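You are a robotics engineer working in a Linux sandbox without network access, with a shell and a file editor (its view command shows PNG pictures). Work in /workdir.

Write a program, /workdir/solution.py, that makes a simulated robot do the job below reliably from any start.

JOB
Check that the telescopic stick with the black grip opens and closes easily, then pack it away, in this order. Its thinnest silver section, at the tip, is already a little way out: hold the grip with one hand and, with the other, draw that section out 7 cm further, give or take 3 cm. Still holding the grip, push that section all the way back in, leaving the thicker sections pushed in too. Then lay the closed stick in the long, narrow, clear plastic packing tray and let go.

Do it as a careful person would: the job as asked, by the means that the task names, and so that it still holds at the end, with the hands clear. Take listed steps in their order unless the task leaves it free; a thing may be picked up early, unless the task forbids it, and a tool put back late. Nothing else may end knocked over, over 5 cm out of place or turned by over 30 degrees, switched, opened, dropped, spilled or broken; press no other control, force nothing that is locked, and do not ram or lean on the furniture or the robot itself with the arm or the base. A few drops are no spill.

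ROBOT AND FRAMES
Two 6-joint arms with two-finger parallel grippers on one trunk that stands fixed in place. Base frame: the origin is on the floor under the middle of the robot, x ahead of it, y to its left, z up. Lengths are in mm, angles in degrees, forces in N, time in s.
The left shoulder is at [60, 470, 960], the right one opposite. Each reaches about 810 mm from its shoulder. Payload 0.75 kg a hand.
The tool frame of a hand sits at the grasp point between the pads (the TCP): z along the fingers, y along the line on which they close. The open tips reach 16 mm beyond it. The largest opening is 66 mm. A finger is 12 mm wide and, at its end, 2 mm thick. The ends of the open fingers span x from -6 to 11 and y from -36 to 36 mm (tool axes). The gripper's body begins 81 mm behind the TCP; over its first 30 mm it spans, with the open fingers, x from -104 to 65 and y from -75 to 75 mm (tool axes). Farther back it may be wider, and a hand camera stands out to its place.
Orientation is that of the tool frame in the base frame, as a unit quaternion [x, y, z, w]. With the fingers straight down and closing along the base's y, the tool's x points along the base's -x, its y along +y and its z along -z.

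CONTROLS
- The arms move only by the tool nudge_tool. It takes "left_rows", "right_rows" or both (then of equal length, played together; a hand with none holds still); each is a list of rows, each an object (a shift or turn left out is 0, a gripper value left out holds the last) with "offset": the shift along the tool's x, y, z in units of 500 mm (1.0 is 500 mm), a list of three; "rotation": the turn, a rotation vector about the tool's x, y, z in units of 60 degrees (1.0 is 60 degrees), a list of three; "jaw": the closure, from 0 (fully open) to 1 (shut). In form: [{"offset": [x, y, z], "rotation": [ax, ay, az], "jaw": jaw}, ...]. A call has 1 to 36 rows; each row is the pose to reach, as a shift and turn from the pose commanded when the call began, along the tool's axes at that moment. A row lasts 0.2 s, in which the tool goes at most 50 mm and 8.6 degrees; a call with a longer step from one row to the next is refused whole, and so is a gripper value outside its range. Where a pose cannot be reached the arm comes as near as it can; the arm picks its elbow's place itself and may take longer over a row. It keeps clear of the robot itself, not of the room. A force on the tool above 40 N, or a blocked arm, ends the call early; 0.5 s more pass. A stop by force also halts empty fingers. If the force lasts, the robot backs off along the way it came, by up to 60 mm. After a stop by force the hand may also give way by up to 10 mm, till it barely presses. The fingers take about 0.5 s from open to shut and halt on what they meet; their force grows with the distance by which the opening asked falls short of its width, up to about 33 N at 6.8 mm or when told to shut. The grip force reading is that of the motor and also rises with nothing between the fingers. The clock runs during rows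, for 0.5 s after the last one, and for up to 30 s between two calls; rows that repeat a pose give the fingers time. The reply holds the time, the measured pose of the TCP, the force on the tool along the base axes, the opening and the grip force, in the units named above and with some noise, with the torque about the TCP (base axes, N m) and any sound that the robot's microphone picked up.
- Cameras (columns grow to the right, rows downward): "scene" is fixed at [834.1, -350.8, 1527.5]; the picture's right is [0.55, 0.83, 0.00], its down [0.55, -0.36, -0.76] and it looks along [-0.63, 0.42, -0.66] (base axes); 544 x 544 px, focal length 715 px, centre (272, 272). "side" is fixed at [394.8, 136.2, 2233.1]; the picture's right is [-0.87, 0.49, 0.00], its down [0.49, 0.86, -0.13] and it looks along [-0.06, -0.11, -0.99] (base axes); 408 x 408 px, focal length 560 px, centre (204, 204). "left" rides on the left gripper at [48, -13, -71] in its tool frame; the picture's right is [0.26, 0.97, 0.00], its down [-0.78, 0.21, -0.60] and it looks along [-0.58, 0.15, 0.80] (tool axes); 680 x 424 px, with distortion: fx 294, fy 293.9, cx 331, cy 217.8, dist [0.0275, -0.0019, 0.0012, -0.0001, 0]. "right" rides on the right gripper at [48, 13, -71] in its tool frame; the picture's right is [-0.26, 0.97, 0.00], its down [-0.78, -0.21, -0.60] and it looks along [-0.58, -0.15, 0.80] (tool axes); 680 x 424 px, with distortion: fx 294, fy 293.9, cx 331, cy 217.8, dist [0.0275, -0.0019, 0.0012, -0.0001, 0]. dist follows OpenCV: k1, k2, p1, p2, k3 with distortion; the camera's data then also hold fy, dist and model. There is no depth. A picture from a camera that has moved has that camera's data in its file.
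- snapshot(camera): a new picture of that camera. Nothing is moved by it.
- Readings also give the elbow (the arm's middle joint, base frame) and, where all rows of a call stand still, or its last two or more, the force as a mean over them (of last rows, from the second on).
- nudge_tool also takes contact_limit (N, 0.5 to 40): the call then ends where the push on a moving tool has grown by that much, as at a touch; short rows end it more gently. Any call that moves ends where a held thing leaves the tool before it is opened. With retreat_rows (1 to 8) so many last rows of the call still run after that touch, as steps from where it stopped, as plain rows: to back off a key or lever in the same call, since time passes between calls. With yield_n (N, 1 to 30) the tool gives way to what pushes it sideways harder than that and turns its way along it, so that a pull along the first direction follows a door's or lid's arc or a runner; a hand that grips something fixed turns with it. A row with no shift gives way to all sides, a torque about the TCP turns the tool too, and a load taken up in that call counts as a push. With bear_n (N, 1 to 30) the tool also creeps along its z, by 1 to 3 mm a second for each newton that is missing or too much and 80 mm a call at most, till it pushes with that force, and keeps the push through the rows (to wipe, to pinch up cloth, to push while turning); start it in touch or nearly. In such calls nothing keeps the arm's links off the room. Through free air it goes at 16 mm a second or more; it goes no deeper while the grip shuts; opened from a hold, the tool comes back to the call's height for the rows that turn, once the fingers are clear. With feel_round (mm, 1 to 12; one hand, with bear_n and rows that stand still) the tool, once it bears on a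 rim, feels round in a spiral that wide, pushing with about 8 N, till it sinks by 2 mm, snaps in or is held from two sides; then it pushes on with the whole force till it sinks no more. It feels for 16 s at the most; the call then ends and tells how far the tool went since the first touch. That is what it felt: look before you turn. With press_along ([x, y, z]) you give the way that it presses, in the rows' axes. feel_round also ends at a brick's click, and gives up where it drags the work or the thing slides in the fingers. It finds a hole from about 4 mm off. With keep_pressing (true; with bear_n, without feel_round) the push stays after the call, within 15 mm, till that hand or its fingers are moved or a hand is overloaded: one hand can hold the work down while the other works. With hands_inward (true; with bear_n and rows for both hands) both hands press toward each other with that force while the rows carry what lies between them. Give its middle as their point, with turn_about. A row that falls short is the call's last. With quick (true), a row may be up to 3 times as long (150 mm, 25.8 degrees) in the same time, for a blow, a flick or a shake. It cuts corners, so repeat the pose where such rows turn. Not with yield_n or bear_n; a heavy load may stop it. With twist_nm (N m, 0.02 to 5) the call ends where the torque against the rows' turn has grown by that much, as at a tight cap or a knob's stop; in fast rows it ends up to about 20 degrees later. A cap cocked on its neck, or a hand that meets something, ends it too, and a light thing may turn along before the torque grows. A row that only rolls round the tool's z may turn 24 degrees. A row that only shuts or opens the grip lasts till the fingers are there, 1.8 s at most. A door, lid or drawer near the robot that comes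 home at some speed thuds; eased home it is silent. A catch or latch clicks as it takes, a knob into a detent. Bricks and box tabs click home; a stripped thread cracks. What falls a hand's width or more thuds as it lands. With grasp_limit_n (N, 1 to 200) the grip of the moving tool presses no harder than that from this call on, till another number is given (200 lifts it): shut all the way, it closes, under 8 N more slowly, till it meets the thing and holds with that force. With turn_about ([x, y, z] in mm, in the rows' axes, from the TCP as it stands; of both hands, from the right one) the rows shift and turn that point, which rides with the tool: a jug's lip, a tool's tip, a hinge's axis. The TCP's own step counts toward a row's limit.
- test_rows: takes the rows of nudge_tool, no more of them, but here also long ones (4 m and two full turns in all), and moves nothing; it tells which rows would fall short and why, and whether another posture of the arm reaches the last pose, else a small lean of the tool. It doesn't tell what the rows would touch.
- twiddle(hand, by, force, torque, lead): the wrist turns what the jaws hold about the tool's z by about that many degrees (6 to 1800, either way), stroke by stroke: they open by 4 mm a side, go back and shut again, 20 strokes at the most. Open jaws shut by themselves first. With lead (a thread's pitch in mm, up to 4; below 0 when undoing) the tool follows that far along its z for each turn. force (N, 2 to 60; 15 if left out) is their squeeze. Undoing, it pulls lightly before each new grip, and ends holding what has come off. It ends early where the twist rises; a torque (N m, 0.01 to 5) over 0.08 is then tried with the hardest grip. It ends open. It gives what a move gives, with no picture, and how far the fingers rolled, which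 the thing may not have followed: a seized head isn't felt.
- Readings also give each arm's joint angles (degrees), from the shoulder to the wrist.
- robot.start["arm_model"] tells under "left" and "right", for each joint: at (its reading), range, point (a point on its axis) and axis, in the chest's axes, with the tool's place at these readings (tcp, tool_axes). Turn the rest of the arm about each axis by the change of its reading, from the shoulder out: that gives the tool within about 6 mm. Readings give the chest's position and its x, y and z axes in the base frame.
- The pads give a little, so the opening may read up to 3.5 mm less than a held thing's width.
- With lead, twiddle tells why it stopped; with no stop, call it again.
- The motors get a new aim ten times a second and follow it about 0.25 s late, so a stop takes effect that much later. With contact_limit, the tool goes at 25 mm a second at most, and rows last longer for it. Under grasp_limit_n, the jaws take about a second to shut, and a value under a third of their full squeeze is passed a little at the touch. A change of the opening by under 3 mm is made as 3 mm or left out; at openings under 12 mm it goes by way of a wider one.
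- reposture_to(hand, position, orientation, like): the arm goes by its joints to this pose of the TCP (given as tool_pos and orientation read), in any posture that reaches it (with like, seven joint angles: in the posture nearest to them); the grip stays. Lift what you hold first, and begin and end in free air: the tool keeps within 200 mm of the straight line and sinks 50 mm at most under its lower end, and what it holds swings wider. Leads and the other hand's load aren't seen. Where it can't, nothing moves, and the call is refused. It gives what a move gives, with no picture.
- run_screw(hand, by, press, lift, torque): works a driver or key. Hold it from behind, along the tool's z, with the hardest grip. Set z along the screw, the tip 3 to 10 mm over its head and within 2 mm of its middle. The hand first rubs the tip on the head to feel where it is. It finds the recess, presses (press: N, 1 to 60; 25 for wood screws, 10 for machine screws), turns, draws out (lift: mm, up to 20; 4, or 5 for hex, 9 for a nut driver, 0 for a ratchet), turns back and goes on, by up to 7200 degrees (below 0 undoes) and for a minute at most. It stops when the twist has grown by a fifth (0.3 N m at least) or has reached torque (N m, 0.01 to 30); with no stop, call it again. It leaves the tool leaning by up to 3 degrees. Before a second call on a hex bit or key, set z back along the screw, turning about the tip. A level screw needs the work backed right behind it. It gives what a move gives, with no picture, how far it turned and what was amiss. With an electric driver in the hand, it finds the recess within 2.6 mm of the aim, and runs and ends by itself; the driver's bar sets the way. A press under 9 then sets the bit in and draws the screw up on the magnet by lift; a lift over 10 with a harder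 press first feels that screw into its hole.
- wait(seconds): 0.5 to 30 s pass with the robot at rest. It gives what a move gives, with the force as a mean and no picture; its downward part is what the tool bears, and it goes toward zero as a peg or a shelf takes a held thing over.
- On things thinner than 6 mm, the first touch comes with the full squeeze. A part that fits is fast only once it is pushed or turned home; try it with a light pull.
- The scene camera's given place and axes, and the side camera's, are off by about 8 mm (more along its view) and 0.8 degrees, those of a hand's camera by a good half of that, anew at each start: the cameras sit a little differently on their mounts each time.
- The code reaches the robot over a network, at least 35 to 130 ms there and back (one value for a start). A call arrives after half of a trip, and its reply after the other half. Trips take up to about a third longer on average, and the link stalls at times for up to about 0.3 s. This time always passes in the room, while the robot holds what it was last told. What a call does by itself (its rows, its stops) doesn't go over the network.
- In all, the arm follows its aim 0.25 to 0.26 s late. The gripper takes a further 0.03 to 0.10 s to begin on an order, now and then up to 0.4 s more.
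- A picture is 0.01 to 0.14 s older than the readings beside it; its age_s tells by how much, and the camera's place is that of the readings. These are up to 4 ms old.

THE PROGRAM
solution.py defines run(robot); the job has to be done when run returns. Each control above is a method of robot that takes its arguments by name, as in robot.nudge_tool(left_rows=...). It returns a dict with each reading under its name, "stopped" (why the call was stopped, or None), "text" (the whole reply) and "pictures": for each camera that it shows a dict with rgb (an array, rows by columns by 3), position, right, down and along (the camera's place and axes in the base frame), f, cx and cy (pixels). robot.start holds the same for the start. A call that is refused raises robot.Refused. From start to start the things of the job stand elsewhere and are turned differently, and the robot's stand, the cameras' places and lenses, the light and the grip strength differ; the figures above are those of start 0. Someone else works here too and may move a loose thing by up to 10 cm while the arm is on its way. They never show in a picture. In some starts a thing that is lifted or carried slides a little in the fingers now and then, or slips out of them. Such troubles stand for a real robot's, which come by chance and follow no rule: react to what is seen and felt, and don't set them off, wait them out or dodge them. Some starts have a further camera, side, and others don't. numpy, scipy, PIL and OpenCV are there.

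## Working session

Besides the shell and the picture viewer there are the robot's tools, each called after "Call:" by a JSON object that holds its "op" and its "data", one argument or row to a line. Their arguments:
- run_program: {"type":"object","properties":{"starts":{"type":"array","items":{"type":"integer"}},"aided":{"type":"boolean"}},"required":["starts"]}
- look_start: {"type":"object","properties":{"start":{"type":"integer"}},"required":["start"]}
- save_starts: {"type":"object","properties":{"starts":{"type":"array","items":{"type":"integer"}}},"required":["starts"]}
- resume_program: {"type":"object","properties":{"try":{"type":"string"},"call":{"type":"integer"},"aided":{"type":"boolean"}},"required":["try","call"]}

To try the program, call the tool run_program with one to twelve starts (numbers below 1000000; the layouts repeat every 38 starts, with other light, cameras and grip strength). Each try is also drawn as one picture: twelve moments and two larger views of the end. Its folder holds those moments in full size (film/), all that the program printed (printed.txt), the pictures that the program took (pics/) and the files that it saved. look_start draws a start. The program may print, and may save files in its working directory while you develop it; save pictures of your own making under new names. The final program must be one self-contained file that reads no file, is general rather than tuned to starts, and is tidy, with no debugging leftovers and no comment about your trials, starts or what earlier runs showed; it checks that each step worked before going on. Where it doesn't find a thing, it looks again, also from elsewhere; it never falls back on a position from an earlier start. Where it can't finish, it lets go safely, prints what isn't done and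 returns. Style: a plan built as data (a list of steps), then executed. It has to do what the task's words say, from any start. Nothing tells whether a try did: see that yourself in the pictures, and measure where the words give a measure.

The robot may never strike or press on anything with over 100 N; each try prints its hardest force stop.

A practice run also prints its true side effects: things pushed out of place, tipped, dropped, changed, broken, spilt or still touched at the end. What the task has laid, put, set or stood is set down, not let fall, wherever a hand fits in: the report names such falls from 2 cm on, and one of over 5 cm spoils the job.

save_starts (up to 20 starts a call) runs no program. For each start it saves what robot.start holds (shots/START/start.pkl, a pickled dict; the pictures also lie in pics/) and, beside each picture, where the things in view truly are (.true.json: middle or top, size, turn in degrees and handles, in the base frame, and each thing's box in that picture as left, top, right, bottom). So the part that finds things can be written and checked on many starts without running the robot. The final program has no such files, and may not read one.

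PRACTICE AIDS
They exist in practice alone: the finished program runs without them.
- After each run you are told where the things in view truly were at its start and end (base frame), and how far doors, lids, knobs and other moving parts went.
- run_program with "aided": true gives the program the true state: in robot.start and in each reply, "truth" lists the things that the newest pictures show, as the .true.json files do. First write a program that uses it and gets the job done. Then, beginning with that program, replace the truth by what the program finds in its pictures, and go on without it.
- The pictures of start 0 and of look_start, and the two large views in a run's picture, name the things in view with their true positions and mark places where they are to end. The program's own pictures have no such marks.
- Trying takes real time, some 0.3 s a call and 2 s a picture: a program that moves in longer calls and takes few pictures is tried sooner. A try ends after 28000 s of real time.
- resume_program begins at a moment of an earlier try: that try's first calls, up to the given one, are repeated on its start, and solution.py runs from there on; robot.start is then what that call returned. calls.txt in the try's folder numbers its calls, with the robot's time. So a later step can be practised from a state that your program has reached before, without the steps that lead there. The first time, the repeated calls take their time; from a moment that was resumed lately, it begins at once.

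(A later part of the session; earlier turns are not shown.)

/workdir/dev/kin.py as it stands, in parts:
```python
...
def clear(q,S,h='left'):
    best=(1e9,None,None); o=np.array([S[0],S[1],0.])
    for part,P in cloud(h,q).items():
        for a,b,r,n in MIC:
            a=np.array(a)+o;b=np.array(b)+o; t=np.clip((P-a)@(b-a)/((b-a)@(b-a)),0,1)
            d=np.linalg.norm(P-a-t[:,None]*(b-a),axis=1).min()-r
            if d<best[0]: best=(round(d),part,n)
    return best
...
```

```bash
cd /workdir && cat src/c_sight.py
```

```text
# ---------------------------------------------------------------- pictures and shapes

TABLE_TOP = 930.0
DARK_EDGE, PALE_LINE, PALE_PATCH = range(3)
PROBE = np.dtype([("part", "U12"), ("kind", int), ("slides", bool), ("point", float, 3), ("outward", float, 3),
                  ("tangent", float, 3), ("inner", float), ("outer", float), ("half", float)])

# The stick, in mm from the middle of its thickest section toward the tip: (from, to, radius there, radius here).
GRIP = (-134.2, 13.4, 10.15, 10.15)
COLLARS = (132.6, 152.4, 8.85, 5.2)
CAP = (157.0, 167.8, 7.0, 7.0)
TUBE_RADIUS, TIP_RADIUS = 8.2, 4.3
STICK_REAR, STICK_FRONT = -140.0, 174.0

# The tray, in mm from the middle of its foot.
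TRAY_HALF_LENGTH, TRAY_HALF_WIDTH, TRAY_HEIGHT = 163.7, 17.2, 14.6
TRAY_RIBS, RIB_HEIGHT, TRAY_FLOOR = (-110.0, -20.0, 70.0, 135.0), 2.7, 4.3

# A finger's outline in tool axes, y counted from its pad: front edge, the two corners of its end, back edge.
FINGER = np.array([[12.5, 17.5, -20.0], [5.7, 0.3, 16.0], [-4.5, 0.1, 16.0], [-20.0, 4.3, -30.0]])


class View:
    """One picture, as maps of how dark and how colourless each pixel is compared with the wooden top."""

    def __init__(self, name, picture):
        self.name = name
        axes = np.column_stack([picture["right"], picture["down"], picture["along"]])
        self.given = Pose(np.array(picture["position"], float), Rotation.from_matrix(axes).as_matrix())
        self.focal = np.array([picture["f"], picture.get("fy") or picture["f"]])
        self.centre = np.array([picture["cx"], picture["cy"]])
        self.bulge = picture["dist"][:2] if picture.get("dist") is not None else (0.0, 0.0)
        rgb = cv2.GaussianBlur(np.asarray(picture["rgb"], np.float32), (0, 0), 0.7)
        red, blue = rgb[..., 0], rgb[..., 2]
        warmth, chroma = 2 * red - blue, (red - blue) / (red + blue + 10)
        wood = (chroma > 0.1) & (red > 0.6 * np.percentile(red, 97))
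        wood_warmth, wood_chroma = (np.median(m[wood]) if wood.any() else d for m, d in ((warmth, 280), (chroma, 0.25)))
        self.dark = np.clip((1 - np.sqrt(np.clip(warmth / wood_warmth, 0, 1))) / 0.7, 0, 1).astype(np.float32)
        self.pale = (np.clip(1 - chroma / wood_chroma, -0.2, 1) * np.clip((0.62 - self.dark) / 0.15, 0, 1)).astype(np.float32)

    def pixels(self, points):
        """Where points, given in the camera's axes, show in the picture."""
        flat = np.clip(points[..., :2] / np.maximum(points[..., 2:], 2.0), -4, 4)
        r2 = np.minimum((flat ** 2).sum(-1, keepdims=True), 3.0)
        return self.centre + self.focal * flat * (1 + self.bulge[0] * r2 + self.bulge[1] * r2 * r2)


def sample(image, pixels, beyond=0.0):
    grid = pixels.reshape(-1, pixels.shape[-2], 2).astype(np.float32)
    return cv2.remap(image, grid, None, cv2.INTER_LINEAR, borderValue=beyond).reshape(pixels.shape[:-1])


def probes(part, kind, points, outward, tangent, inner, outer, half=0.0):
    """Points on an outline, each with the distances at which the thing and its surroundings are expected."""
    made = np.zeros(len(points), PROBE)
    for name, value in zip(PROBE.names, (part, kind, part == "cap", points, outward, tangent, inner, outer, half)):
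        made[name] = value
    return made


def radius_at(station):
    return GRIP[2] if station < GRIP[1] else TUBE_RADIUS if station < COLLARS[0] else CAP[2]


def stick_outline(eye, out):
    """Probes of the stick as seen from `eye` (in its own axes), with its tip section `out` mm out."""
    near = unit(eye * [0, 1, 1])
    across = np.cross(X, near)

    def radial(angles):
        return np.outer(np.cos(angles), near) + np.outer(np.sin(angles), across)

    def sides(part, shape, count, shift):
        start, end, r0, r1 = shape
        slope = (r1 - r0) / (end - start)
        graze = np.arccos(np.clip((r0 + slope * (eye[0] - shift - start)) / (eye @ near), -0.8, 0.8))
        along = (np.arange(count) + 0.5) / count * (end - start)
        return [probes(part, DARK_EDGE, np.outer(start + along, X) + np.outer(r0 + slope * along, way), way,
                       unit(X + slope * way), r1 / 2, 5.0) for way in radial([graze, -graze])]

    def end(part, at, facing, radius, neck, shift):
        angles = np.radians([-45, -22, 0, 22, 45])
        if (eye[0] - shift - at) * facing < 0 or neck:
            radius = radius if (eye[0] - shift - at) * facing < 0 else neck
            return probes(part, DARK_EDGE, at * X + radius * radial(angles), facing * X, radial(angles + np.pi / 2), 4.0, 6.0)
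        ways = -radial(np.radians([-65, -50, 50, 65]))
        return probes(part, DARK_EDGE, at * X + radius * ways, ways, np.cross(X, ways), 3.0, 5.0)

    tube = np.outer(np.linspace(GRIP[1] + 10, COLLARS[0] - 10, 7), X) + 0.7 * TUBE_RADIUS * near
    return np.concatenate([
        *sides("grip", GRIP, 14, 0), *sides("collars", COLLARS, 3, 0), *sides("cap", CAP, 3, out),
        end("butt", GRIP[0], -1, GRIP[2] - 1, 0, 0), end("grip end", GRIP[1], 1, GRIP[3] - 0.5, TUBE_RADIUS, 0),
        end("collars", COLLARS[0], -1, COLLARS[2], TUBE_RADIUS, 0), end("cap", CAP[1], 1, CAP[3], 0, out),
        *([end("collars", COLLARS[1], 1, COLLARS[3], TIP_RADIUS, 0)] if out > 12 else []),
        *(probes("tube", PALE_PATCH, tube, way * across, X, 0.0, TUBE_RADIUS + 6) for way in (1, -1))])


def tray_outline(eye, out):
    made = []
    for way in (1, -1):
        side = np.outer(np.linspace(-0.95, 0.95, 20) * TRAY_HALF_LENGTH, X) + [0, way * TRAY_HALF_WIDTH, TRAY_HEIGHT]
        end = np.outer(np.linspace(-11, 11, 6), Y) + [way * TRAY_HALF_LENGTH, 0, TRAY_HEIGHT]
        ribs = np.array([[x, y * way, RIB_HEIGHT] for x in TRAY_RIBS for y in (-8, -2, 5)])
        made += [probes("rim", PALE_LINE, side, way * Y, X, 5.0, 7.0, 1.0),
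                 probes("ends", PALE_LINE, end, way * X, Y, 5.0, 9.0, 1.0),
                 probes("ribs", PALE_LINE, ribs, way * X, Y, 0.0, 10.0, 3.0)]
    return np.concatenate(made)


def finger_corners(opening, way):
    return (FINGER + Y * opening / 2) * [1, way, 1]


def finger_hull(opening, way):
    root = np.array([[24.0, 3, -42], [22, 34, -42], [-34, 8, -70], [-34, 34, -70]])
    return np.vstack([finger_corners(opening, way), (root + Y * opening / 2) * [1, way, 1]])


def finger_outline(opening):
    made = []
    for way in (1, -1):
        front, first, second, back = finger_corners(opening, way)
        for part, start, end, shares, outward in (("front", first, front, np.linspace(0.08, 0.6, 7), X + Z / 3),
                                                  ("end", first, second, np.linspace(0.25, 0.75, 4), -way * Y + Z),
                                                  ("back", second, back, np.linspace(0.08, 0.6, 7), -way * Y)):
            made.append(probes(f"{part} {way}", DARK_EDGE, start + np.outer(shares, end - start), unit(outward),
                               unit(end - start), 3.0, 4.0))
    return np.concatenate(made)
```

```bash
cd /workdir && cat src/d_belief.py
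```

```text
# ---------------------------------------------------------------- fitting shapes to pictures

CROSSWISE = ("butt", "grip end", "collars", "cap", "ends", "ribs")


@dataclass(eq=False)
class Thing:
    """Something with a known outline. Its anchor is a pose on the table, or in the hand of its holder."""
    name: str
    outline: callable
    height: float = 0.0
    anchor: Pose = None
    holder: Arm = None
    lost: bool = True


@dataclass
class Match:
    """How well an outline lies on a picture: for each part, the probes in sight and those that met an edge."""
    state: np.ndarray
    spread: np.ndarray
    surprise: float
    contrast: float
    parts: dict

    def found(self, *parts):
        return sum(met for part, (met, _) in self.parts.items() if part in parts or not parts)

    def in_sight(self, *parts):
        return sum(seen for part, (_, seen) in self.parts.items() if part in parts or not parts)

    def share(self, *parts):
        return self.found(*parts) / max(1, self.in_sight(*parts))

    @property
    def merit(self):
        return self.found() * (self.contrast - 0.01 * self.surprise ** 2)

    @property
    def good(self):
        return (self.found() >= 8 and self.share() > 0.65 and self.contrast > 0.2 and self.surprise < 5.5
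                and self.found(*CROSSWISE) + 1.5 > 0.55 * self.in_sight(*CROSSWISE))

    @property
    def missing(self):
        """More of the thing should have shown."""
        return (not self.good and self.in_sight() - self.found() >= 6) or (self.in_sight("cap") >= 6 and self.share("cap") < 0.3)


class Tracing:
    """An outline laid on a picture: where its probes fall, and how they move with each of seven unknowns."""

    def __init__(self, view, maps, outline, model, at):
        self.maps, self.at = maps, at
        pose, out = model(at)
        self.probes = p = outline(pose.inverse().p, out)
        points = p["point"] + np.array([0 * p["outward"], -p["inner"][:, None] * p["outward"],
                                        p["outer"][:, None] * p["outward"], 0.5 * p["tangent"]])

        def pixels(unknowns):
            pose, out = model(unknowns)
            return view.pixels(pose.carry(points + np.outer(p["slides"] * out, X)))

        self.pixels = pixels(at)
        self.slopes = np.stack([(pixels(at + 0.01 * e) - self.pixels) / 0.01 for e in np.eye(len(at))], -1)
        edge, _, outside, ahead = self.pixels
        normal = unit((ahead - edge) @ [[0, 1], [-1, 0]] + 1e-9)
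        reach = (normal * (outside - edge)).sum(1)
        self.normal, self.scale = normal * np.sign(reach)[:, None], np.abs(reach) / p["outer"] + 1e-3
        self.across = np.einsum("ni,nik->nk", self.normal, self.slopes[0])
        self.is_dark = p["kind"] == DARK_EDGE
        self.in_frame = np.isfinite(sample(maps[0], edge, np.nan))

    def read(self, pixels):
        """The map that each probe goes by, at pixels shaped (..., probe, 2); NaN where something is in the way."""
        return np.where(self.is_dark, *(sample(m, pixels, np.nan) for m in self.maps))

    def contrast(self, guesses):
        """Inside less outside, for each guess of the unknowns and each probe."""
        edge, inside, outside = self.pixels[:3, None] + np.moveaxis(self.slopes[:3] @ (guesses - self.at).T, -1, 1)
        close = np.where(self.probes["kind"] == PALE_PATCH, 1.0, np.clip(0.4 / self.scale, 0.35, 1))[:, None]
        return sum(np.nan_to_num(self.read(edge + share * (inside - edge)) - self.read(edge + share * (outside - edge)))
                   for share in (1.0, close)) / 2

    def edges(self, reach):
        """For each probe: the offset in pixels of the best edge within reach (or NaN), and whether it is in sight."""
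        offsets = np.arange(-reach - 0.5, reach + 0.6, 0.5)
        flank = np.where(self.is_dark, 1.0, 1.5 * self.probes["half"] * self.scale + 1.6)

        def along(shift):
            return self.read(self.pixels[0] + (offsets[:, None] + shift * flank)[..., None] * self.normal)

        before, line, after = along(-1), (along(-0.3) + along(0.3)) / 2, along(1)
        answer = np.where(self.is_dark, before - after, line - (np.where(np.isnan(before), line, before) + after) / 2)
        low, mid, high = answer[:-2], answer[1:-1], answer[2:]
        peak = (mid >= low) & (mid > high) & (mid > np.where(self.is_dark, 0.1, 0.04))
        best = np.where(peak, mid * np.exp(-0.7 * (offsets[1:-1, None] / reach) ** 2), 0).argmax(0)
        low, mid, high, peak = (a[best, np.arange(len(best))] for a in (low, mid, high, peak))
        offset = offsets[1:-1][best] + 0.25 * (low - high) / np.minimum(low - 2 * mid + high, -1e-6)
        behind = np.maximum(*(sample(self.maps[0], self.pixels[k], np.nan) * use for k, use in ((2, 1), (0, ~self.is_dark))))
        clear = np.isfinite(answer[np.abs(offsets) < 0.6]).all(0) & (behind < 0.6) & (self.probes["kind"] != PALE_PATCH)
        return np.where(peak & clear, offset, np.nan), clear


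def fit_outline(view, maps, outline, model, count):
    """Find the unknowns (each of unit spread) that lay an outline on a picture: by chance first, then by its edges."""
    dice = np.random.default_rng(0)
    kept = np.zeros((1, count))
    for stride, guesses in ((300, 2500), (5, 1000), (3, 700), (2, 500), (1.2, 400), (0.7, 400)):
        tracing = Tracing(view, maps, outline, model, kept[0])
        moves = (tracing.across / np.maximum(tracing.scale, 0.5)[:, None])[tracing.in_frame]
        stiffness = np.eye(count) * (0.7 if stride > 10 else 2) + moves.T @ moves / (max(len(moves), 1) * (stride / 2) ** 2)
        steps = dice.standard_normal((guesses, count)) @ np.linalg.inv(np.linalg.cholesky(stiffness))
        tried = np.vstack([kept, kept[dice.integers(len(kept), size=guesses)] + steps])
        score = tracing.contrast(tried).mean(1) - 0.004 * (tried ** 2).sum(1)
        kept = tried[np.argsort(-score)[:25]]
    unknowns = kept[0]
    for reach in (7, 5, 3, 2.5, 2.5):
        tracing = Tracing(view, maps, outline, model, unknowns)
        offset, in_sight = tracing.edges(reach)
        met = np.isfinite(offset)
        slopes, offset, step = tracing.across[met], offset[met], np.zeros(count)
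        for _ in range(4):
            weight = 1 / (1 + ((offset - slopes @ step) / (reach / 3)) ** 2) / 1.2 ** 2
            stiffness = np.eye(count) + slopes.T @ (weight[:, None] * slopes)
            step = np.linalg.solve(stiffness, slopes.T @ (weight * offset) - unknowns)
        unknowns = unknowns + step
    met[met] = np.abs(offset - slopes @ step) < np.maximum(1.3, 0.6 * tracing.scale[met])
    names = tracing.probes["part"]
    in_sight &= met | (names != "ribs")     # these hardly show in the shade or through a wall
    parts = {str(part): (int(met[names == part].sum()), int(in_sight[names == part].sum())) for part in np.unique(names)}
    contrast = tracing.contrast(unknowns[None])[0, in_sight].sum() / max(1, in_sight.sum())
    return unknowns, np.linalg.inv(stiffness), contrast, parts


def lying(x, y, yaw, height=TABLE_TOP + GRIP[2]):
    return Pose(np.array([x, y, height]), turn(Z * yaw))


def from_above(view, eye, xs, ys, height):
    """The pixels at which a level grid shows."""
    grid = np.stack([*np.meshgrid(xs, ys), np.full((len(ys), len(xs)), height)], -1)
    return view.pixels(eye.inverse().carry(grid))


def search_table(view, thing, eye, out, count=3):
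    """The likeliest poses of a thing lying on the table, from a picture redrawn as if seen from above."""
    cell, half = 3.0, 76
    xs, ys = np.arange(150, 900, cell), np.arange(-520, 560, cell)
    pixels = from_above(view, eye, xs, ys, TABLE_TOP + 10)
    maps = [cv2.GaussianBlur(sample(m, pixels), (0, 0), 0.8) for m in (view.dark, view.pale)]
    p = thing.outline(1000 * Z, out)
    points = p["point"] + np.outer(p["slides"] * out, X)
    best, best_yaw = np.full(pixels.shape[:2], -1.0), np.zeros(pixels.shape[:2])
    for yaw in np.arange(0, 360, 3.0):
        stencils = np.zeros((2, 2 * half + 1, 2 * half + 1), np.float32)
        for way, distance in ((1, -p["inner"]), (-1, p["outer"] + 2)):
            spots = np.round((points + distance[:, None] * p["outward"]) @ turn(Z * yaw).T / cell).astype(int) + half
            np.add.at(stencils, ((p["kind"] != DARK_EDGE).astype(int), spots[:, 1], spots[:, 0]), way / len(p))
        score = sum(cv2.filter2D(m, -1, s, borderType=cv2.BORDER_CONSTANT) for m, s in zip(maps, stencils) if s.any())
        best_yaw, best = np.where(score > best, yaw, best_yaw), np.maximum(score, best)
    poses = []
    for _ in range(count):
        row, column = np.unravel_index(best.argmax(), best.shape)
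        poses.append(Pose(np.array([xs[column], ys[row], TABLE_TOP + thing.height]), turn(Z * best_yaw[row, column])))
        best[np.hypot(xs - xs[column], ys[:, None] - ys[row]) < 45] = -1
    return poses


# ---------------------------------------------------------------- what is known of the scene

class Belief:
    """A Kalman filter over the two things, the cameras' true places and the errors of the arms' readings.

    A thing has six numbers beside its anchor: along, across, up, yaw, dip, and how far its tip section is out.
    """
    FIXED_CAMERA, HAND_CAMERA = (8, 8, 16, 0.6, 0.6, 0.6), (4.5, 4.5, 9, 0.45, 0.45, 0.45)
    ARM = (1.0, 1.2, 1.5, 2.0, 2.0, 4.0, 3.0, 3.0, 3.0)
    NUDGES = (0.3, 0.3, 0.05, 0.1, 0.02, 0.2), (7, 7, 1, 3, 0.5, 3)
    SLIPS = (0.8, 0.1, 0.4, 0.2, 0.7, 0.3), (9, 0.5, 3, 2, 6, 8), (3, 0.3, 1, 1, 2, 45)

    def __init__(self, body, readings):
        self.arms = {arm.name: arm for arm in body.arms}
        spreads = {"stick": np.zeros(6), "tray": np.zeros(6), "scene": self.FIXED_CAMERA, "side": self.FIXED_CAMERA,
                   "left": self.ARM, "right": self.ARM, "left eye": self.HAND_CAMERA, "right eye": self.HAND_CAMERA}
        ends = np.cumsum([len(s) for s in spreads.values()])
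        self.part = {name: slice(end - len(s), end) for (name, s), end in zip(spreads.items(), ends)}
        self.state, self.spread = np.zeros(ends[-1]), np.diag(np.concatenate(list(spreads.values())) ** 2)
        self.stick, self.tray = Thing("stick", stick_outline, GRIP[2]), Thing("tray", tray_outline)
        self.expect_out(30.0, 15)
        self.mounts = {name: arm.pose.inverse() @ View(name, readings["pictures"][name]).given
                       for name, arm in self.arms.items()}
        self.overview, self.calibrated = View("scene", readings["pictures"]["scene"]), set()
        self.last_joints = {name: arm.joints for name, arm in self.arms.items()}

    def hand(self, arm, state=None):
        """Where a hand truly is."""
        error = (self.state if state is None else state)[self.part[arm.name]]
        return arm.tool(arm.joints + error[:6]).shifted(error[6:])

    def joints_for(self, arm, pose):
        """What an arm's joints will read when its hand truly is at a pose."""
        error = self.state[self.part[arm.name]]
        return arm.solve(pose.shifted(-error[6:])) - error[:6]

    def reading_for(self, arm, pose):
        return arm.tool(self.joints_for(arm, pose))

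    def eye(self, view, state=None):
        state = self.state if state is None else state
        arm = self.arms.get(view.name)
        error = state[self.part[view.name + " eye" if arm else view.name]]
        given = self.hand(arm, state) @ self.mounts[view.name] if arm else view.given
        return given @ Pose(error[:3], turn(error[3:]))

    def place(self, thing, state=None):
        state = self.state if state is None else state
        anchor = self.hand(thing.holder, state) @ thing.anchor if thing.holder else thing.anchor
        if thing.name not in self.part:
            return anchor
        along, across, up, yaw, dip, _ = state[self.part[thing.name]]
        axes = turn(Z * yaw) @ turn(Y * dip)
        return anchor @ Pose(np.array([0, across, up]) + along * axes[:, 0], axes)

    def out(self, state=None):
        return (self.state if state is None else state)[self.part["stick"]][5]

    def gap_to_tray(self, points):
        inside = np.abs(self.place(self.tray).inverse().carry(np.atleast_2d(points))[:, :2])
        return np.linalg.norm(np.maximum(inside - [TRAY_HALF_LENGTH, TRAY_HALF_WIDTH], 0), axis=1).min()

    def stick_gap(self, stick):
        return self.gap_to_tray(stick.carry(np.outer(np.linspace(STICK_REAR, STICK_FRONT + self.out(), 18), X)))

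    def table_edge(self):
        """The x at which the wooden top ends, going from the tray toward the robot."""
        x, y, _ = self.place(self.tray).p
        xs = np.arange(x, x - 400, -4.0)
        pixels = from_above(self.overview, self.eye(self.overview), xs, y + np.arange(-250, 300, 4.0), TABLE_TOP)
        dark = sample(self.overview.dark, pixels, np.nan)
        wooden = (dark < 0.3).sum(0) / np.maximum(np.isfinite(dark).sum(0), 1)
        return xs[np.argmax(np.r_[wooden[5:] < 0.12, True]) + 4]

    def put(self, thing, anchor, station, spreads, holder=None):
        """Start afresh with a thing, its anchor lying at a station along it."""
        part = self.part[thing.name]
        thing.anchor, thing.holder = anchor, holder
        self.state[part][:5], self.spread[part], self.spread[:, part] = [-station, 0, 0, 0, 0], 0, 0
        self.loosen(thing.name, spreads)

    def lay(self, thing, pose, spreads):
        """Put a thing down at about a pose (spreads along, across, in yaw and of the tip); the tray may prop the stick up."""
        propped = thing is self.stick and self.tray.anchor is not None and self.stick_gap(pose) < 6
        raised, up, dip = (7, 5, 1.5) if propped else (0, 0.4, 0.15)
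        along, across, yaw, out = spreads
        self.put(thing, lying(*pose.p[:2], yaw_of(pose.R[:, 0]), TABLE_TOP + thing.height + raised), 0, [along, across, up, yaw, dip, out])

    def expect_out(self, out, spread):
        self.state[self.part["stick"]][5] = out
        self.loosen("stick", [0, 0, 0, 0, 0, spread])

    def loosen(self, name, spreads):
        self.spread[self.part[name], self.part[name]] += np.diag(np.square(spreads, dtype=float))

    def allow_for_travel(self):
        """The arms' errors change as they move."""
        for name, arm in self.arms.items():
            travel = np.linalg.norm(arm.joints - self.last_joints[name])
            self.loosen(name, np.array(self.ARM) * min(0.08 + 0.04 * np.sqrt(travel), 0.5))
            self.last_joints[name] = arm.joints

    def maps(self, view, thing):
        """The picture's maps, with NaN where fingers or the stick are in front of the thing."""
        from_world, mask = self.eye(view).inverse(), np.zeros(view.dark.shape, np.uint8)

        def cover(pose, corners):
            corners = (from_world @ pose).carry(corners)
            if np.sum(corners[:, 2] > 5) >= 3:
                cv2.fillConvexPoly(mask, cv2.convexHull(np.int32(8 * view.pixels(corners[corners[:, 2] > 5]))), 1, shift=3)

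        for arm, way in product(self.arms.values(), (1, -1)) if thing.name in self.part else ():
            cover(self.hand(arm), finger_hull(arm.width, way))
        mask = cv2.dilate(mask, np.ones((5, 5), np.uint8))
        if thing is self.tray and self.stick.anchor is not None:
            ring = np.array([turn(X * angle) @ Y for angle in range(0, 360, 30)])
            stations = np.r_[np.linspace(*GRIP[:2], 5), np.linspace(GRIP[1], COLLARS[0], 4)[1:], CAP[1] + self.out()]
            for start, end in zip(stations, stations[1:]):
                radius = radius_at((start + end) / 2)
                cover(self.place(self.stick), np.vstack([radius * ring + start * X, radius * ring + end * X]))
        return [np.where(mask, np.float32("nan"), m) for m in (view.dark, view.pale)]

    def match(self, view, thing):
        """Fit a thing to a picture, within what the belief allows."""
        def seen(state):
            return self.eye(view, state).inverse() @ self.place(thing, state), self.out(state) * (thing is self.stick)

        def as_numbers(pose, out):
            return np.r_[pose.p, 2 * turn_of(pose.R @ expected.R.T), out]

        expected, out = seen(self.state)
        slopes = np.array([as_numbers(*seen(self.state + 0.01 * e)) - as_numbers(expected, out)
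                           for e in np.eye(len(self.state))]).T / 0.01
        variances, axes = np.linalg.eigh(slopes @ self.spread @ slopes.T)
        basis = self.spread @ slopes.T @ axes[:, variances > 1e-4] / np.sqrt(variances[variances > 1e-4])
        unknowns, left_over, contrast, parts = fit_outline(view, self.maps(view, thing), thing.outline,
                                                           lambda u: seen(self.state + basis @ u), basis.shape[1])
        state = self.state + basis @ unknowns
        surprise = np.linalg.norm(unknowns) + max(0.0, -2 - self.out(state)) * (thing is self.stick)
        return Match(state, self.spread - basis @ (np.eye(len(unknowns)) - left_over) @ basis.T, surprise, contrast, parts)

    def observe(self, view, thing):
        match = self.match(view, thing)
        if match.good:
            self.state, self.spread = match.state.copy(), match.spread.copy()
        return match

    def observe_fingers(self, view):
        """The open fingers, seen against the wood in their hand's own picture, tell how its camera sits."""
        arm = self.arms[view.name]
        if view.name not in self.calibrated and arm.width > 45:
            fingers = Thing("fingers", lambda eye, out: finger_outline(arm.width), anchor=Pose(0 * Z, np.eye(3)), holder=arm)
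            match = self.match(view, fingers)
            if match.good and match.found() >= 30 and min(met for met, _ in match.parts.values()) >= 2:
                self.state, self.spread = match.state, match.spread
                self.calibrated.add(view.name)

    def keep(self):
        return self.state.copy(), self.spread.copy(), [(thing, thing.anchor, thing.holder) for thing in (self.stick, self.tray)]

    def restore(self, kept):
        self.state, self.spread = kept[0].copy(), kept[1].copy()
        for thing, anchor, holder in kept[2]:
            thing.anchor, thing.holder = anchor, holder

    def search(self, view, thing):
        """Look for a thing anywhere on the table, and put it roughly where it is found."""
        before, tried = self.keep(), []
        for pose in search_table(view, thing, self.eye(view), self.out() * (thing is self.stick)):
            for half_turn in (0, 180):
                self.restore(before)
                self.lay(thing, Pose(pose.p, pose.R @ turn(Z * half_turn)), (8, 5, 3, 15))
                tried.append((self.match(view, thing), self.keep()))
        match, kept = max(tried, key=lambda t: t[0].good * t[0].merit)
        found = match.good and match.found() >= 28 and match.share() > 0.75 and match.found(*CROSSWISE) >= 10
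        self.restore(kept if found else before)
        return found

    def update(self, views, thing):
        """Try in turn that a thing has stayed, has been nudged, or lies elsewhere, and keep what suits the pictures best.

        Gives the good matches by camera. A thing that is merely hidden does not count as lost.
        """
        def guesses():
            if thing.anchor is not None:
                for spreads in self.SLIPS if thing.holder else self.NUDGES:
                    self.loosen(thing.name, spreads)
                    yield views
            for first in [] if thing.holder else views:
                if self.search(first, thing):
                    yield sorted(views, key=lambda view: view is not first)

        before = self.keep()
        best = 0.0, before, {}
        for rank, ordered in enumerate(guesses()):
            matches = {view.name: self.observe(view, thing) for view in ordered}
            missing = any(match.missing for match in matches.values())
            thing.lost |= missing and rank == 0
            good = {name: match for name, match in matches.items() if match.good}
            merit = sum(match.found() + 2 * match.found(*CROSSWISE) for match in good.values()) / (1 + 0.1 * rank)
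            if merit > best[0]:
                best = merit, self.keep(), good
            if good and not missing:
                break
            self.restore(before)
        self.restore(best[1])
        thing.lost &= not best[2]
        return best[2]
```

```bash
cd /workdir && cat dev/kin.py && cat dev/summ.py && cat dev/trace.py dev/hook.py dev/noside.py dev/build.sh && ls runs/016_start456028 && cat runs/016_start456028/calls.txt | head -30
```

```text
import numpy as np
from scipy.spatial.transform import Rotation as Rot
def rot(ax,deg): return Rot.from_euler(ax,deg,degrees=True).as_matrix()
TOOL=np.array([[0,0,1.],[0,1,0],[-1,0,0]])
UP,OFF,FORE,HAND=300.,59.55,300.,200.
L1=np.hypot(UP,OFF); BEND=np.degrees(np.arctan2(OFF,UP))
SH={'left':np.array([60,470,960.]),'right':np.array([60,-470,960.])}; SG={'left':-1,'right':1}
def frames(h,q):
    s=SG[h]; A=rot('z',s*q[0]); B=A@rot('y',q[1]); corner=SH[h]+B@[0,0,UP]; el=corner+B@[OFF,0,0]
    C=A@rot('y',q[1]+q[2]-90); wr=el+C[:,0]*FORE; D=C@rot('x',s*q[3]); E=D@rot('y',q[4]); F=E@rot('x',s*q[5])
    return dict(B=B,corner=corner,el=el,C=C,D=D,wr=wr,E=E,R=F@TOOL,p=wr+F[:,0]*HAND)
def fk(h,q): f=frames(h,q); return f['p'],f['R']
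def ik(h,p,R):
    s=SG[h]; w=p-R[:,2]*HAND-SH[h]; d=np.linalg.norm(w)
    if d>L1+FORE-.01: return None
    el=np.degrees(np.arctan2(w[2],np.hypot(*w[:2])))
    a=np.degrees(np.arccos((L1**2+d*d-FORE**2)/(2*L1*d))); b=np.degrees(np.arccos((FORE**2+d*d-L1**2)/(2*FORE*d)))
    q1=s*np.degrees(np.arctan2(w[1],w[0])); q2=90-BEND-el-a; q3=90-q2-(el-b)
    M=(rot('z',s*q1)@rot('y',q2+q3-90)).T@R@TOOL.T
    e=Rot.from_matrix(M).as_euler('XYX',degrees=True)
    return np.array([q1,q2,q3,s*e[0],e[1],s*e[2]])
def box(o,R,lo,hi,step=10):
    ax=[np.linspace(a,b,max(2,int((b-a)/step)+1)) for a,b in zip(lo,hi)]
    P=np.stack(np.meshgrid(*ax,indexing='ij'),-1); m=np.ones(P.shape[:3],bool); m[1:-1,1:-1,1:-1]=False
    return o+P[m]@R.T
def cloud(h,q):
    f=frames(h,q)
    return dict(upper=np.vstack([box(SH[h],f['B'],(-17,-17,0),(17,17,300)),box(f['corner'],f['B'],(-18,-25,-25),(20,25,18)),box(f['corner'],f['B'],(20,-44,-20),(75,44,18))]),
      fore=np.vstack([box(f['el'],f['C'],(-15,-49,-17),(45,49,17)),box(f['el'],f['C'],(45,-30,-17),(65,30,17)),box(f['el'],f['C'],(60,-16,-16),(150,16,16)),box(f['el'],f['C'],(140,-20,-48),(200,20,20)),box(f['el'],f['D'],(200,-27,-20),(316,27,20))]),
      wrist=box(f['wr'],f['E'],(-15,-28,-20),(75,28,42)),
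      hand=np.vstack([box(f['p'],f['R'],(-22,-75,-130),(22,75,-75)),box(f['p'],f['R'],(-104,-22,-135),(-20,22,-75)),box(f['p'],f['R'],(31,-30,-88),(65,30,-54)),box(f['p'],f['R'],(-10,-40,-75),(12,40,16))]))
MIC=[((-212,241,1305),(-202,249,1293),38,'foam'),((-180,266,1266),(-140,297,1217),26,'body'),((-140,297,1217),(-127,307,1201),20,'body'),((-121,312,1194),(-106,324,1175),6,'plug'),
 ((-106,324,1175),(-87,341,1155),3,'lead'),((-87,341,1155),(-90,380,1150),3,'lead'),((-90,380,1150),(-108,440,1205),6,'lead'),((-108,440,1205),(-99,491,1327),6,'lead'),
 ((-167,296,1285),(-151,411,1368),16,'bracket'),((-151,411,1368),(163,905,1310),24,'boom')]
def clear(q,S,h='left'):
    best=(1e9,None,None); o=np.array([S[0],S[1],0.])
    for part,P in cloud(h,q).items():
        for a,b,r,n in MIC:
            a=np.array(a)+o;b=np.array(b)+o; t=np.clip((P-a)@(b-a)/((b-a)@(b-a)),0,1)
            d=np.linalg.norm(P-a-t[:,None]*(b-a),axis=1).min()-r
            if d<best[0]: best=(round(d),part,n)
    return best
def hold_rot(u,pitch,roll):
    """u: horizontal unit vector along which tool -x looks; roll about u"""
    yaw=np.degrees(np.arctan2(u[1],u[0]))
    return rot('z',yaw)@rot('x',roll)@rot('y',-pitch)@np.diag([-1.,1,-1])
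import sys,re,glob,numpy as np
np.set_printoptions(precision=1,suppress=True,linewidth=200)
for d in [d for a in sys.argv[1:] for d in sorted(glob.glob(f'/workdir/runs/{a}*'))]:
    L=open(d+'/dbg.txt').read().split('\n'); txt='\n'.join(L)
    holds=[re.sub(r'.*close_on (\w)\w+ (\S+) (\S+)',r'\1\2\3',l) for l in L if 'close_on' in l]
    def T(l):
        m=re.search(r'\|T \[(.*?)\] yaw(\S+)',l); return m and (np.array(m[1].split(),float),float(m[2]))
    k=[i for i,l in enumerate(L) if 'let_go' in l]; rel=''
    if k:
        s=[l for l in L[:k[-1]] if re.match(r'   #\d+ stick',l)][-1]; t=[T(l) for l in L[:k[-1]] if re.match(r'   #\d+ tray',l) and T(l)]
        if T(s) and t:
            a=np.radians(t[-1][1]); u=np.array([np.cos(a),np.sin(a),0]); u*=-np.sign(u[1]); v=T(s)[0]-t[-1][0]
            rel=f'rel along{v@u+17:.1f} across{v@np.cross([0,0,1],u):.1f} drop{T(s)[0][2]-945:.0f}'
    miss=[np.linalg.norm(np.array(m.split(),float)) for m in re.findall(r'miss\[(.*?)\]',txt)]
    f=re.findall(r'force ([\d.]+)',txt)
    print(d.split('/')[-1],'side' if 'side:' in txt else 'NOSIDE',f'F{f[0] if f else 0}',' '.join(holds),rel,f'maxmiss{max(miss+[0]):.0f}',re.findall(r'cal(\[.*?\])',txt)[-1].replace("'",''),'stops',txt.count('!!'))
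    for l in L:
        if l.startswith(('Setback','Not done','Trace')): print('    ',l[:150])
import pickle
np.set_printoptions(precision=1,suppress=True,linewidth=200)
class Spy:
    """dev wrapper: logs every call"""
    def __init__(s,robot): s._r=robot; s.start=robot.start; s.Refused=robot.Refused; s.log=[('start',{},robot.start)]; s.last=robot.start
    def __getattr__(s,n):
        f=getattr(s._r,n)
        def call(**k):
            r=f(**k); s.log.append((n,k,r)); s.last=r
            if r['stopped'] or 'out of reach' in r['text']: print('  !!',len(s.log)-1,(r['stopped'] or '')[11:75],[l for l in r['text'].split('\n') if 'reach' in l])
            return r
        return call
    def save(s): pickle.dump(s.log,open('log.pkl','wb'))
def truth(rep,name):
    t=rep['truth']
    for x in (t if isinstance(t,list) else t['things']):
        if x['name']==name: return x

# ---- dev hook
import traceback
def _show(m): return f"{'' if m.good else 'BAD '}{m.found()}/{m.in_sight()} x{m.found(*CROSSWISE)}/{m.in_sight(*CROSSWISE)} c{m.contrast:.2f} s{m.surprise:.1f}"
_run=run; _obs=Belief.observe; _upd=Belief.update; _R=[None]; _L=[]
def _observe(self,view,thing):
    m=_obs(self,view,thing); _L.append(f'{view.name}:{_show(m)}'); return m
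Belief.observe=_observe
def _truth(name):
    for e in _R[0].log[::-1][:5]:
        if 'truth' in e[2]:
            x=truth(e[2],name)
            if x: return x
def _update(self,views,thing):
    _L.clear(); r=_upd(self,views,thing); s=''
    if thing.anchor is not None:
        P=self.place(thing); s=f'{P.p} yaw{yaw_of(P.R[:,0]):.1f}'
        if thing is self.stick: s+=f' dip{-np.degrees(np.arcsin(P.R[2,0])):.1f} out{self.out():.1f}'
        t=_truth('telescopic stick' if thing is self.stick else 'clear packing tray')
        if t:
            s+=f' |T {np.array(t["centre"],float)} yaw{t["yaw"]}'
            tip=_truth('stick tip section') if thing is self.stick else None
            if tip: d=np.array(tip['centre'],float)-t['centre']; s+=f' tip{np.linalg.norm(d):.1f} dz{d[2]:.1f}'
    print(f'   #{len(_R[0].log)-1} {thing.name} {s}\n        '+' | '.join(_L)); return r
Belief.update=_update
def _wrap(cls,name):
    f=getattr(cls,name)
    def g(self,*a,**k):
        def d(x): return f'{x.arm.name} {x.station:.0f} p{x.pitch}' if isinstance(x,Hold) else f'{x.p}' if isinstance(x,Pose) else x.name if isinstance(x,Arm) else str(x)
        print(f' > #{len(_R[0].log)-1} {name}',*map(d,a)); r=f(self,*a,**k)
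        if name in('close_on',): print('   width',a[0].arm.width,'force',_R[0].last.get(a[0].arm.name+'_grasp_force'))
        return r
    setattr(cls,name,g)
for _n in ('close_on','let_go','carry','slide_tip','lift','set_down'): _wrap(Job,_n)
_mv=Job.move
def _move(self,arm,pose,*a,**k):
    n=len(_R[0].log); _mv(self,arm,pose,*a,**k); h=self.belief.hand(arm); l=_R[0].log[-1][2]
    print(f'   #{len(_R[0].log)-1} move {arm.name} {pose.p} miss{h.p-pose.p} {h.gap(pose)[1]:.1f}deg n{len(_R[0].log)-n} F{np.array(l[arm.name+"_ft_force"])} elbow{arm.links(arm.joints)[0][2]:.0f}')
Job.move=_move
def _step(f):
    def g(job):
        t=[e[2]['time_s'] for e in _R[0].log if 'time_s' in e[2]][-1]
        print(f'== {f.__name__} #{len(_R[0].log)-1} t{t} cal{sorted(job.belief.calibrated)} '+(f"play {job.left.play} {job.right.play}" if f.__name__=="find" else "")); f(job)
    return g
for _s in PLAN: _s.action=_step(_s.action)
def run(robot):
    import io,contextlib
    _R[0]=robot=Spy(robot); buf=io.StringIO()
    try:
        with contextlib.redirect_stdout(buf):
            try: _run(robot)
            except Exception: traceback.print_exc(file=buf)
    finally:
        open('dbg.txt','w').write(buf.getvalue()); robot.save()
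        print('\n'.join(l for l in buf.getvalue().split('\n') if not l.startswith(('   ',' > ','== ')) )[-1500:])

_init=Job.__init__
def _noside(self,robot):
    _init(self,robot); print('native cameras',self.fixed_cameras); self.fixed_cameras=['scene']
Job.__init__=_noside
#!/bin/bash
# usage: dev/build.sh [extra files]   (no extras = final program)
cd /workdir
cat src/*.py "$@" > solution.py && python3 -m py_compile solution.py && wc -l solution.py
calls.txt
dbg.txt
film
film.png
log.pkl
pics
printed.txt
solution.py
1 4.8 s nudge_tool
2 7.8 s nudge_tool
3 11.4 s nudge_tool
4 13.4 s nudge_tool
5 21.0 s nudge_tool
6 23.8 s nudge_tool
7 25.5 s nudge_tool
8 27.7 s nudge_tool
9 30.5 s nudge_tool
10 37.7 s nudge_tool
11 39.3 s nudge_tool
12 40.8 s nudge_tool
13 42.4 s nudge_tool
14 44.0 s nudge_tool
15 44.0 s snapshot
16 50.9 s nudge_tool
17 55.7 s nudge_tool
18 57.5 s nudge_tool
19 57.5 s snapshot
20 57.6 s snapshot
21 59.8 s nudge_tool
22 61.4 s nudge_tool
23 61.5 s snapshot
24 61.5 s snapshot
25 63.0 s nudge_tool
26 64.6 s nudge_tool
27 65.8 s nudge_tool
28 65.8 s snapshot
29 65.9 s snapshot
30 67.7 s nudge_tool
```

```bash
cd /workdir && cat > dev/farside.py <<'EOF'
import sys; sys.path.insert(0,'/workdir/dev')
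from kin import *
import pickle
np.set_printoptions(precision=0,suppress=True,linewidth=200)
def path_clear(way,S,n=12):
    out=[]
    for a,b in zip(way,way[1:]):
        a=np.array(a,float); b=np.array(b,float)
        c=min(((clear(a+(b-a)*t,S),t) for t in np.linspace(0,1,n)),key=lambda x:x[0][0])
        out.append(f'{c[0][0]}{c[0][1][0]}{c[0][2][0]}')
    return out
if __name__=='__main__':
    FOLDED = (-54, 166, -80, 92, 0)
    way=[(-70, -30, 120, 0, 95, -20), (-75, -45, 145, -60, 85, 0), (-75, *FOLDED), (104, *FOLDED),(104, -5, 125, -80, 92, 0), (98, 12, 98, -80, 92, 0), (80, 28, 66, -75, 88, 0), (58, 36, 45, -35, 85, -10),(57, 38, 42, 0, 92, -33)]
    for S in [(356,188),(356,138),(356,88),(356,238),(406,88),(406,138),(406,188),(406,238),(456,88),(456,188),(506,88),(506,238)]:
        print(S,path_clear(way,S))
    L=pickle.load(open('/workdir/dev/layouts.pkl','rb'))
    print(type(L)); print(L if len(str(L))<3000 else str(L)[:3000])
EOF
python3 dev/farside.py; python3 - <<'EOF'
import pickle,numpy as np
log=pickle.load(open('/workdir/runs/016_start456028/log.pkl','rb'))
for i,(n,k,r) in enumerate(log[:11]):
    print(i,n,list(k),r.get('left_joint angles'),r.get('left_tool_pos'), r.get('stopped'))
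EOF
cat runs/016_start456028/printed.txt | tail -20
```

```text
(356, 188) ['35ff', '79ff', '53hb', '9ff', '9ff', '35uf', '71uf', '83uf']
(356, 138) ['34ff', '76ff', '47hl', '27ff', '20ff', '27uf', '37uf', '46uf']
(356, 88) ['49ff', '67ff', '44hl', '49ff', '32ff', '24uf', '12ub', '12ub']
(356, 238) ['28ff', '77ff', '59hb', '-2ff', '11uf', '56uf', '113uf', '124uf']
(406, 88) ['93ff', '106ff', '73hl', '87hb', '74ff', '59uf', '34uf', '34uf']
(406, 138) ['77ff', '111ff', '75hl', '69ff', '66ff', '70uf', '50uf', '50uf']
(406, 188) ['78ff', '117ff', '78hb', '55ff', '57ff', '82uf', '84uf', '84uf']
(406, 238) ['71ff', '112ff', '84hb', '43ff', '56uf', '96uf', '125uf', '125uf']
(456, 88) ['138ff', '150ff', '101hl', '114hb', '121ff', '97uf', '64uf', '64uf']
(456, 188) ['125ff', '158ff', '108hb', '103ff', '107ff', '127uf', '102uf', '102uf']
(506, 88) ['184ff', '195ff', '138hb', '143hb', '169ff', '140uf', '95uf', '95uf']
(506, 238) ['156ff', '195ff', '139hb', '139ff', '154uf', '188uf', '164uf', '164uf']
<class 'list'>
[(0, [406.0, 138.0, 940.0], [490.0, 5.0, 937.0], -84.0, array([ 61.,  22.,  46.,   0., 113.,  60.])), (1, [406.0, 188.0, 940.0], [551.0, -32.0, 937.0], 96.0, array([ 60.,   5.,  70.,   0., 106.,  59.])), (2, [456.0, 88.0, 940.0], [612.0, -89.0, 937.0], -92.0, array([ 61.,  22.,  46.,   0., 113.,  60.])), (4, [456.0, 188.0, 940.0], [626.0, 66.0, 937.0], 91.0, array([ 50.,   6.,  69.,   0., 106.,  50.])), (5, [456.0, 188.0, 940.0], [605.0, 62.0, 937.0], -92.0, array([ 49.,   4.,  72.,   0., 105.,  49.])), (6, [456.0, 238.0, 940.0], [571.0, 9.0, 937.0], 90.0, array([ 49.,  -2.,  78.,   0., 104.,  49.])), (7, [456.0, 238.0, 940.0], [588.0, 54.0, 937.0], -77.0, array([ 50.,   7.,  68.,   0., 106.,  50.])), (8, [456.0, 189.0, 940.0], [542.0, 72.0, 937.0], 89.0, array([ 50.,   6.,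  69.,   0., 106.,  50.])), (10, [456.0, 188.0, 940.0], [610.0, 137.0, 937.0], 92.0, array([-50., -15.,  94.,   0., 102., -50.])), (11, [456.0, 89.0, 940.0], [572.0, -47.0, 937.0], 75.0, array([ 60.,  19.,  51.,  -0., 111.,  60.])), (12, [406.0, 138.0, 940.0], [566.0, -14.0, 937.0], 87.0, array([ 45.,  38.,  17.,   0., 126.,  45.])), (13, [456.0, 189.0, 940.0], [591.0, 129.0, 937.0], -82.0, array([ 60.,  10.,  63.,   0., 107.,  60.])), (14, [456.0, 188.0, 940.0], [602.0, 126.0, 937.0], -96.0, array([ 49.,   2.,  74.,   0., 105.,  49.])), (16, [456.0, 188.0, 940.0], [579.0, 66.0, 937.0], 100.0, array([ 60.,  10.,  63.,  -0., 107.,  60.])), (17, [506.0, 238.0, 940.0], [609.0, 78.0, 937.0], -94.0, array([ 49.,  -3.,  80.,   0., 104.,  49.])), (19, [456.0, 138.0, 940.0], [598.0, 50.0, 937.0], 92.0, array([-43., -16.,  94.,  -0., 103., -43.])), (20, [456.0, 138.0, 940.0], [602.0, 43.0, 937.0], 87.0, array([ 60.,  10.,  63.,   0., 107.,  60.])), (21, [456.0, 188.0, 940.0], [556.0, 51.0, 937.0], -82.0, array([-48., -16.,  94.,   0., 103., -48.])), (22, [506.0, 238.0, 940.0], [653.0, 127.0, 937.0], -85.0, array([ 49.,   0.,  76.,   0., 104.,  49.])), (23, [456.0, 139.0, 940.0], [565.0, -11.0, 937.0], 93.0, array([ 60.,  15.,  56.,  -0., 109.,  60.])), (24, [456.0, 88.0, 940.0], [534.0, 26.0, 937.0], 93.0, array([ 60.,  20.,  48.,  -0., 112.,  61.])), (25, [456.0, 138.0, 940.0], [588.0, 27.0, 937.0], -105.0, array([ 60.,  12.,  54.,  -0., 114.,  60.])), (26, [506.0, 188.0, 940.0], [641.0, 14.0, 937.0], 86.0, array([-47., -16.,  89.,  -0., 106., -47.])), (28, [356.0, 188.0, 940.0], [482.0, 135.0, 937.0], -96.0, array([-46., -22., 117.,   0.,  86., -46.])), (29, [506.0, 188.0, 940.0], [672.0, 69.0, 937.0], 90.0, array([ 50.,   7.,  67.,   0., 106.,  50.])), (30, [456.0, 88.0, 940.0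], [584.0, 20.0, 937.0], -88.0, array([ 60.,  21.,  48.,  -0., 112.,  60.])), (31, [456.0, 138.0, 940.0], [593.0, -70.0, 937.0], 103.0, array([ 60.,  12.,  60.,  -0., 108.,  60.])), (32, [456.0, 138.0, 940.0], [579.0, 5.0, 937.0], -78.0, array([ 60.,  13.,  59.,   0., 108.,  60.])), (33, [506.0, 238.0, 940.0], [638.0, 58.0, 937.0], -86.0, array([ 49.,   0.,  76.,   0., 104.,  49.])), (34, [456.0, 138.0, 940.0], 
0 start [] [-45.7, -22.3, 0.0, 116.7, -0.2, 85.9, -45.6] [226.6, 641.6, 1037.1] None
1 nudge_tool ['right_rows'] [-45.9, -22.3, 0.0, 116.8, -0.1, 85.9, -45.7] [226.2, 642.0, 1037.1] None
2 nudge_tool ['left_rows'] [-69.9, -29.1, 0.0, 119.6, 0.0, 94.6, -20.6] [124.9, 646.8, 1049.4] None
3 nudge_tool ['left_rows'] [-75.2, -45.8, 0.0, 145.1, -59.1, 85.4, -0.5] [-74.2, 631.4, 1060.0] None
4 nudge_tool ['left_rows'] [-74.5, -54.1, 0.0, 166.4, -80.0, 92.3, 0.7] [-116.5, 569.6, 1041.4] None
5 nudge_tool ['left_rows'] [104.9, -54.3, 0.0, 166.4, -78.7, 93.1, -0.3] [237.6, 376.9, 1038.8] None
6 nudge_tool ['left_rows'] [104.7, -4.8, 0.0, 125.2, -79.6, 92.2, 0.1] [182.0, 160.7, 1085.3] None
7 nudge_tool ['left_rows'] [98.0, 11.8, 0.0, 98.4, -80.1, 91.9, -0.2] [201.5, 62.9, 1107.6] None
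8 nudge_tool ['left_rows'] [79.8, 28.5, 0.0, 65.2, -74.9, 88.3, -0.5] [337.5, 14.3, 1123.8] None
9 nudge_tool ['left_rows'] [58.3, 37.0, 0.0, 43.1, -34.5, 86.0, -10.4] [453.5, 48.3, 1056.5] None
10 nudge_tool ['left_rows'] [56.9, 38.2, 0.0, 41.8, -0.2, 91.8, -33.0] [364.5, 4.6, 1013.1] None
native cameras ['scene', 'side']
  !! 21 row 7 (right hand): the force on the tool passed its limit at 40 []
The stick has been opened and closed, and lies in the tray.
```

```bash
cd /workdir && cat > dev/farside2.py <<'EOF'
from farside import *
for w in (100,104,108,112,116,120,125,130):
    row=[]
    for q3 in (125,140,150):
        way=[(w,-54,166,-80,92,0),(w,-11,q3,-80,92,0),(w,12,98,-80,92,0)]
        row.append(path_clear(way,(356,188),15))
    print(w,row, fk('left',(w,12,98,-80,92,0))[0], fk('left',(w,-11,140,-80,92,0))[0])
EOF
cd dev && python3 farside2.py
```

```text
100 [['12ff', '7ff'], ['12ff', '7ff'], ['11ff', '7ff']] [ 187.   58. 1108.] [ 218.  232. 1054.]
104 [['12ff', '8ff'], ['11ff', '8ff'], ['10ff', '8ff']] [ 158.   50. 1108.] [ 201.  221. 1054.]
108 [['11ff', '9ff'], ['10ff', '9ff'], ['9ff', '9ff']] [ 129.   44. 1108.] [ 183.  212. 1054.]
112 [['11ff', '10ff'], ['10ff', '9ff'], ['9ff', '9ff']] [  99.   40. 1108.] [ 165.  204. 1054.]
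116 [['10ff', '10ff'], ['9ff', '9ff'], ['10ff', '10ff']] [  69.   38. 1108.] [ 146.  198. 1054.]
120 [['10ff', '10ff'], ['10ff', '10ff'], ['10ff', '10ff']] [  38.   39. 1108.] [ 127.  192. 1054.]
125 [['9ff', '10ff'], ['8ff', '11ff'], ['9ff', '12ff']] [   1.   42. 1108.] [ 102.  187. 1054.]
130 [['7fl', '10ff'], ['7fl', '12ff'], ['7fl', '14ff']] [ -36.   49. 1108.] [  78.  185. 1054.]
```

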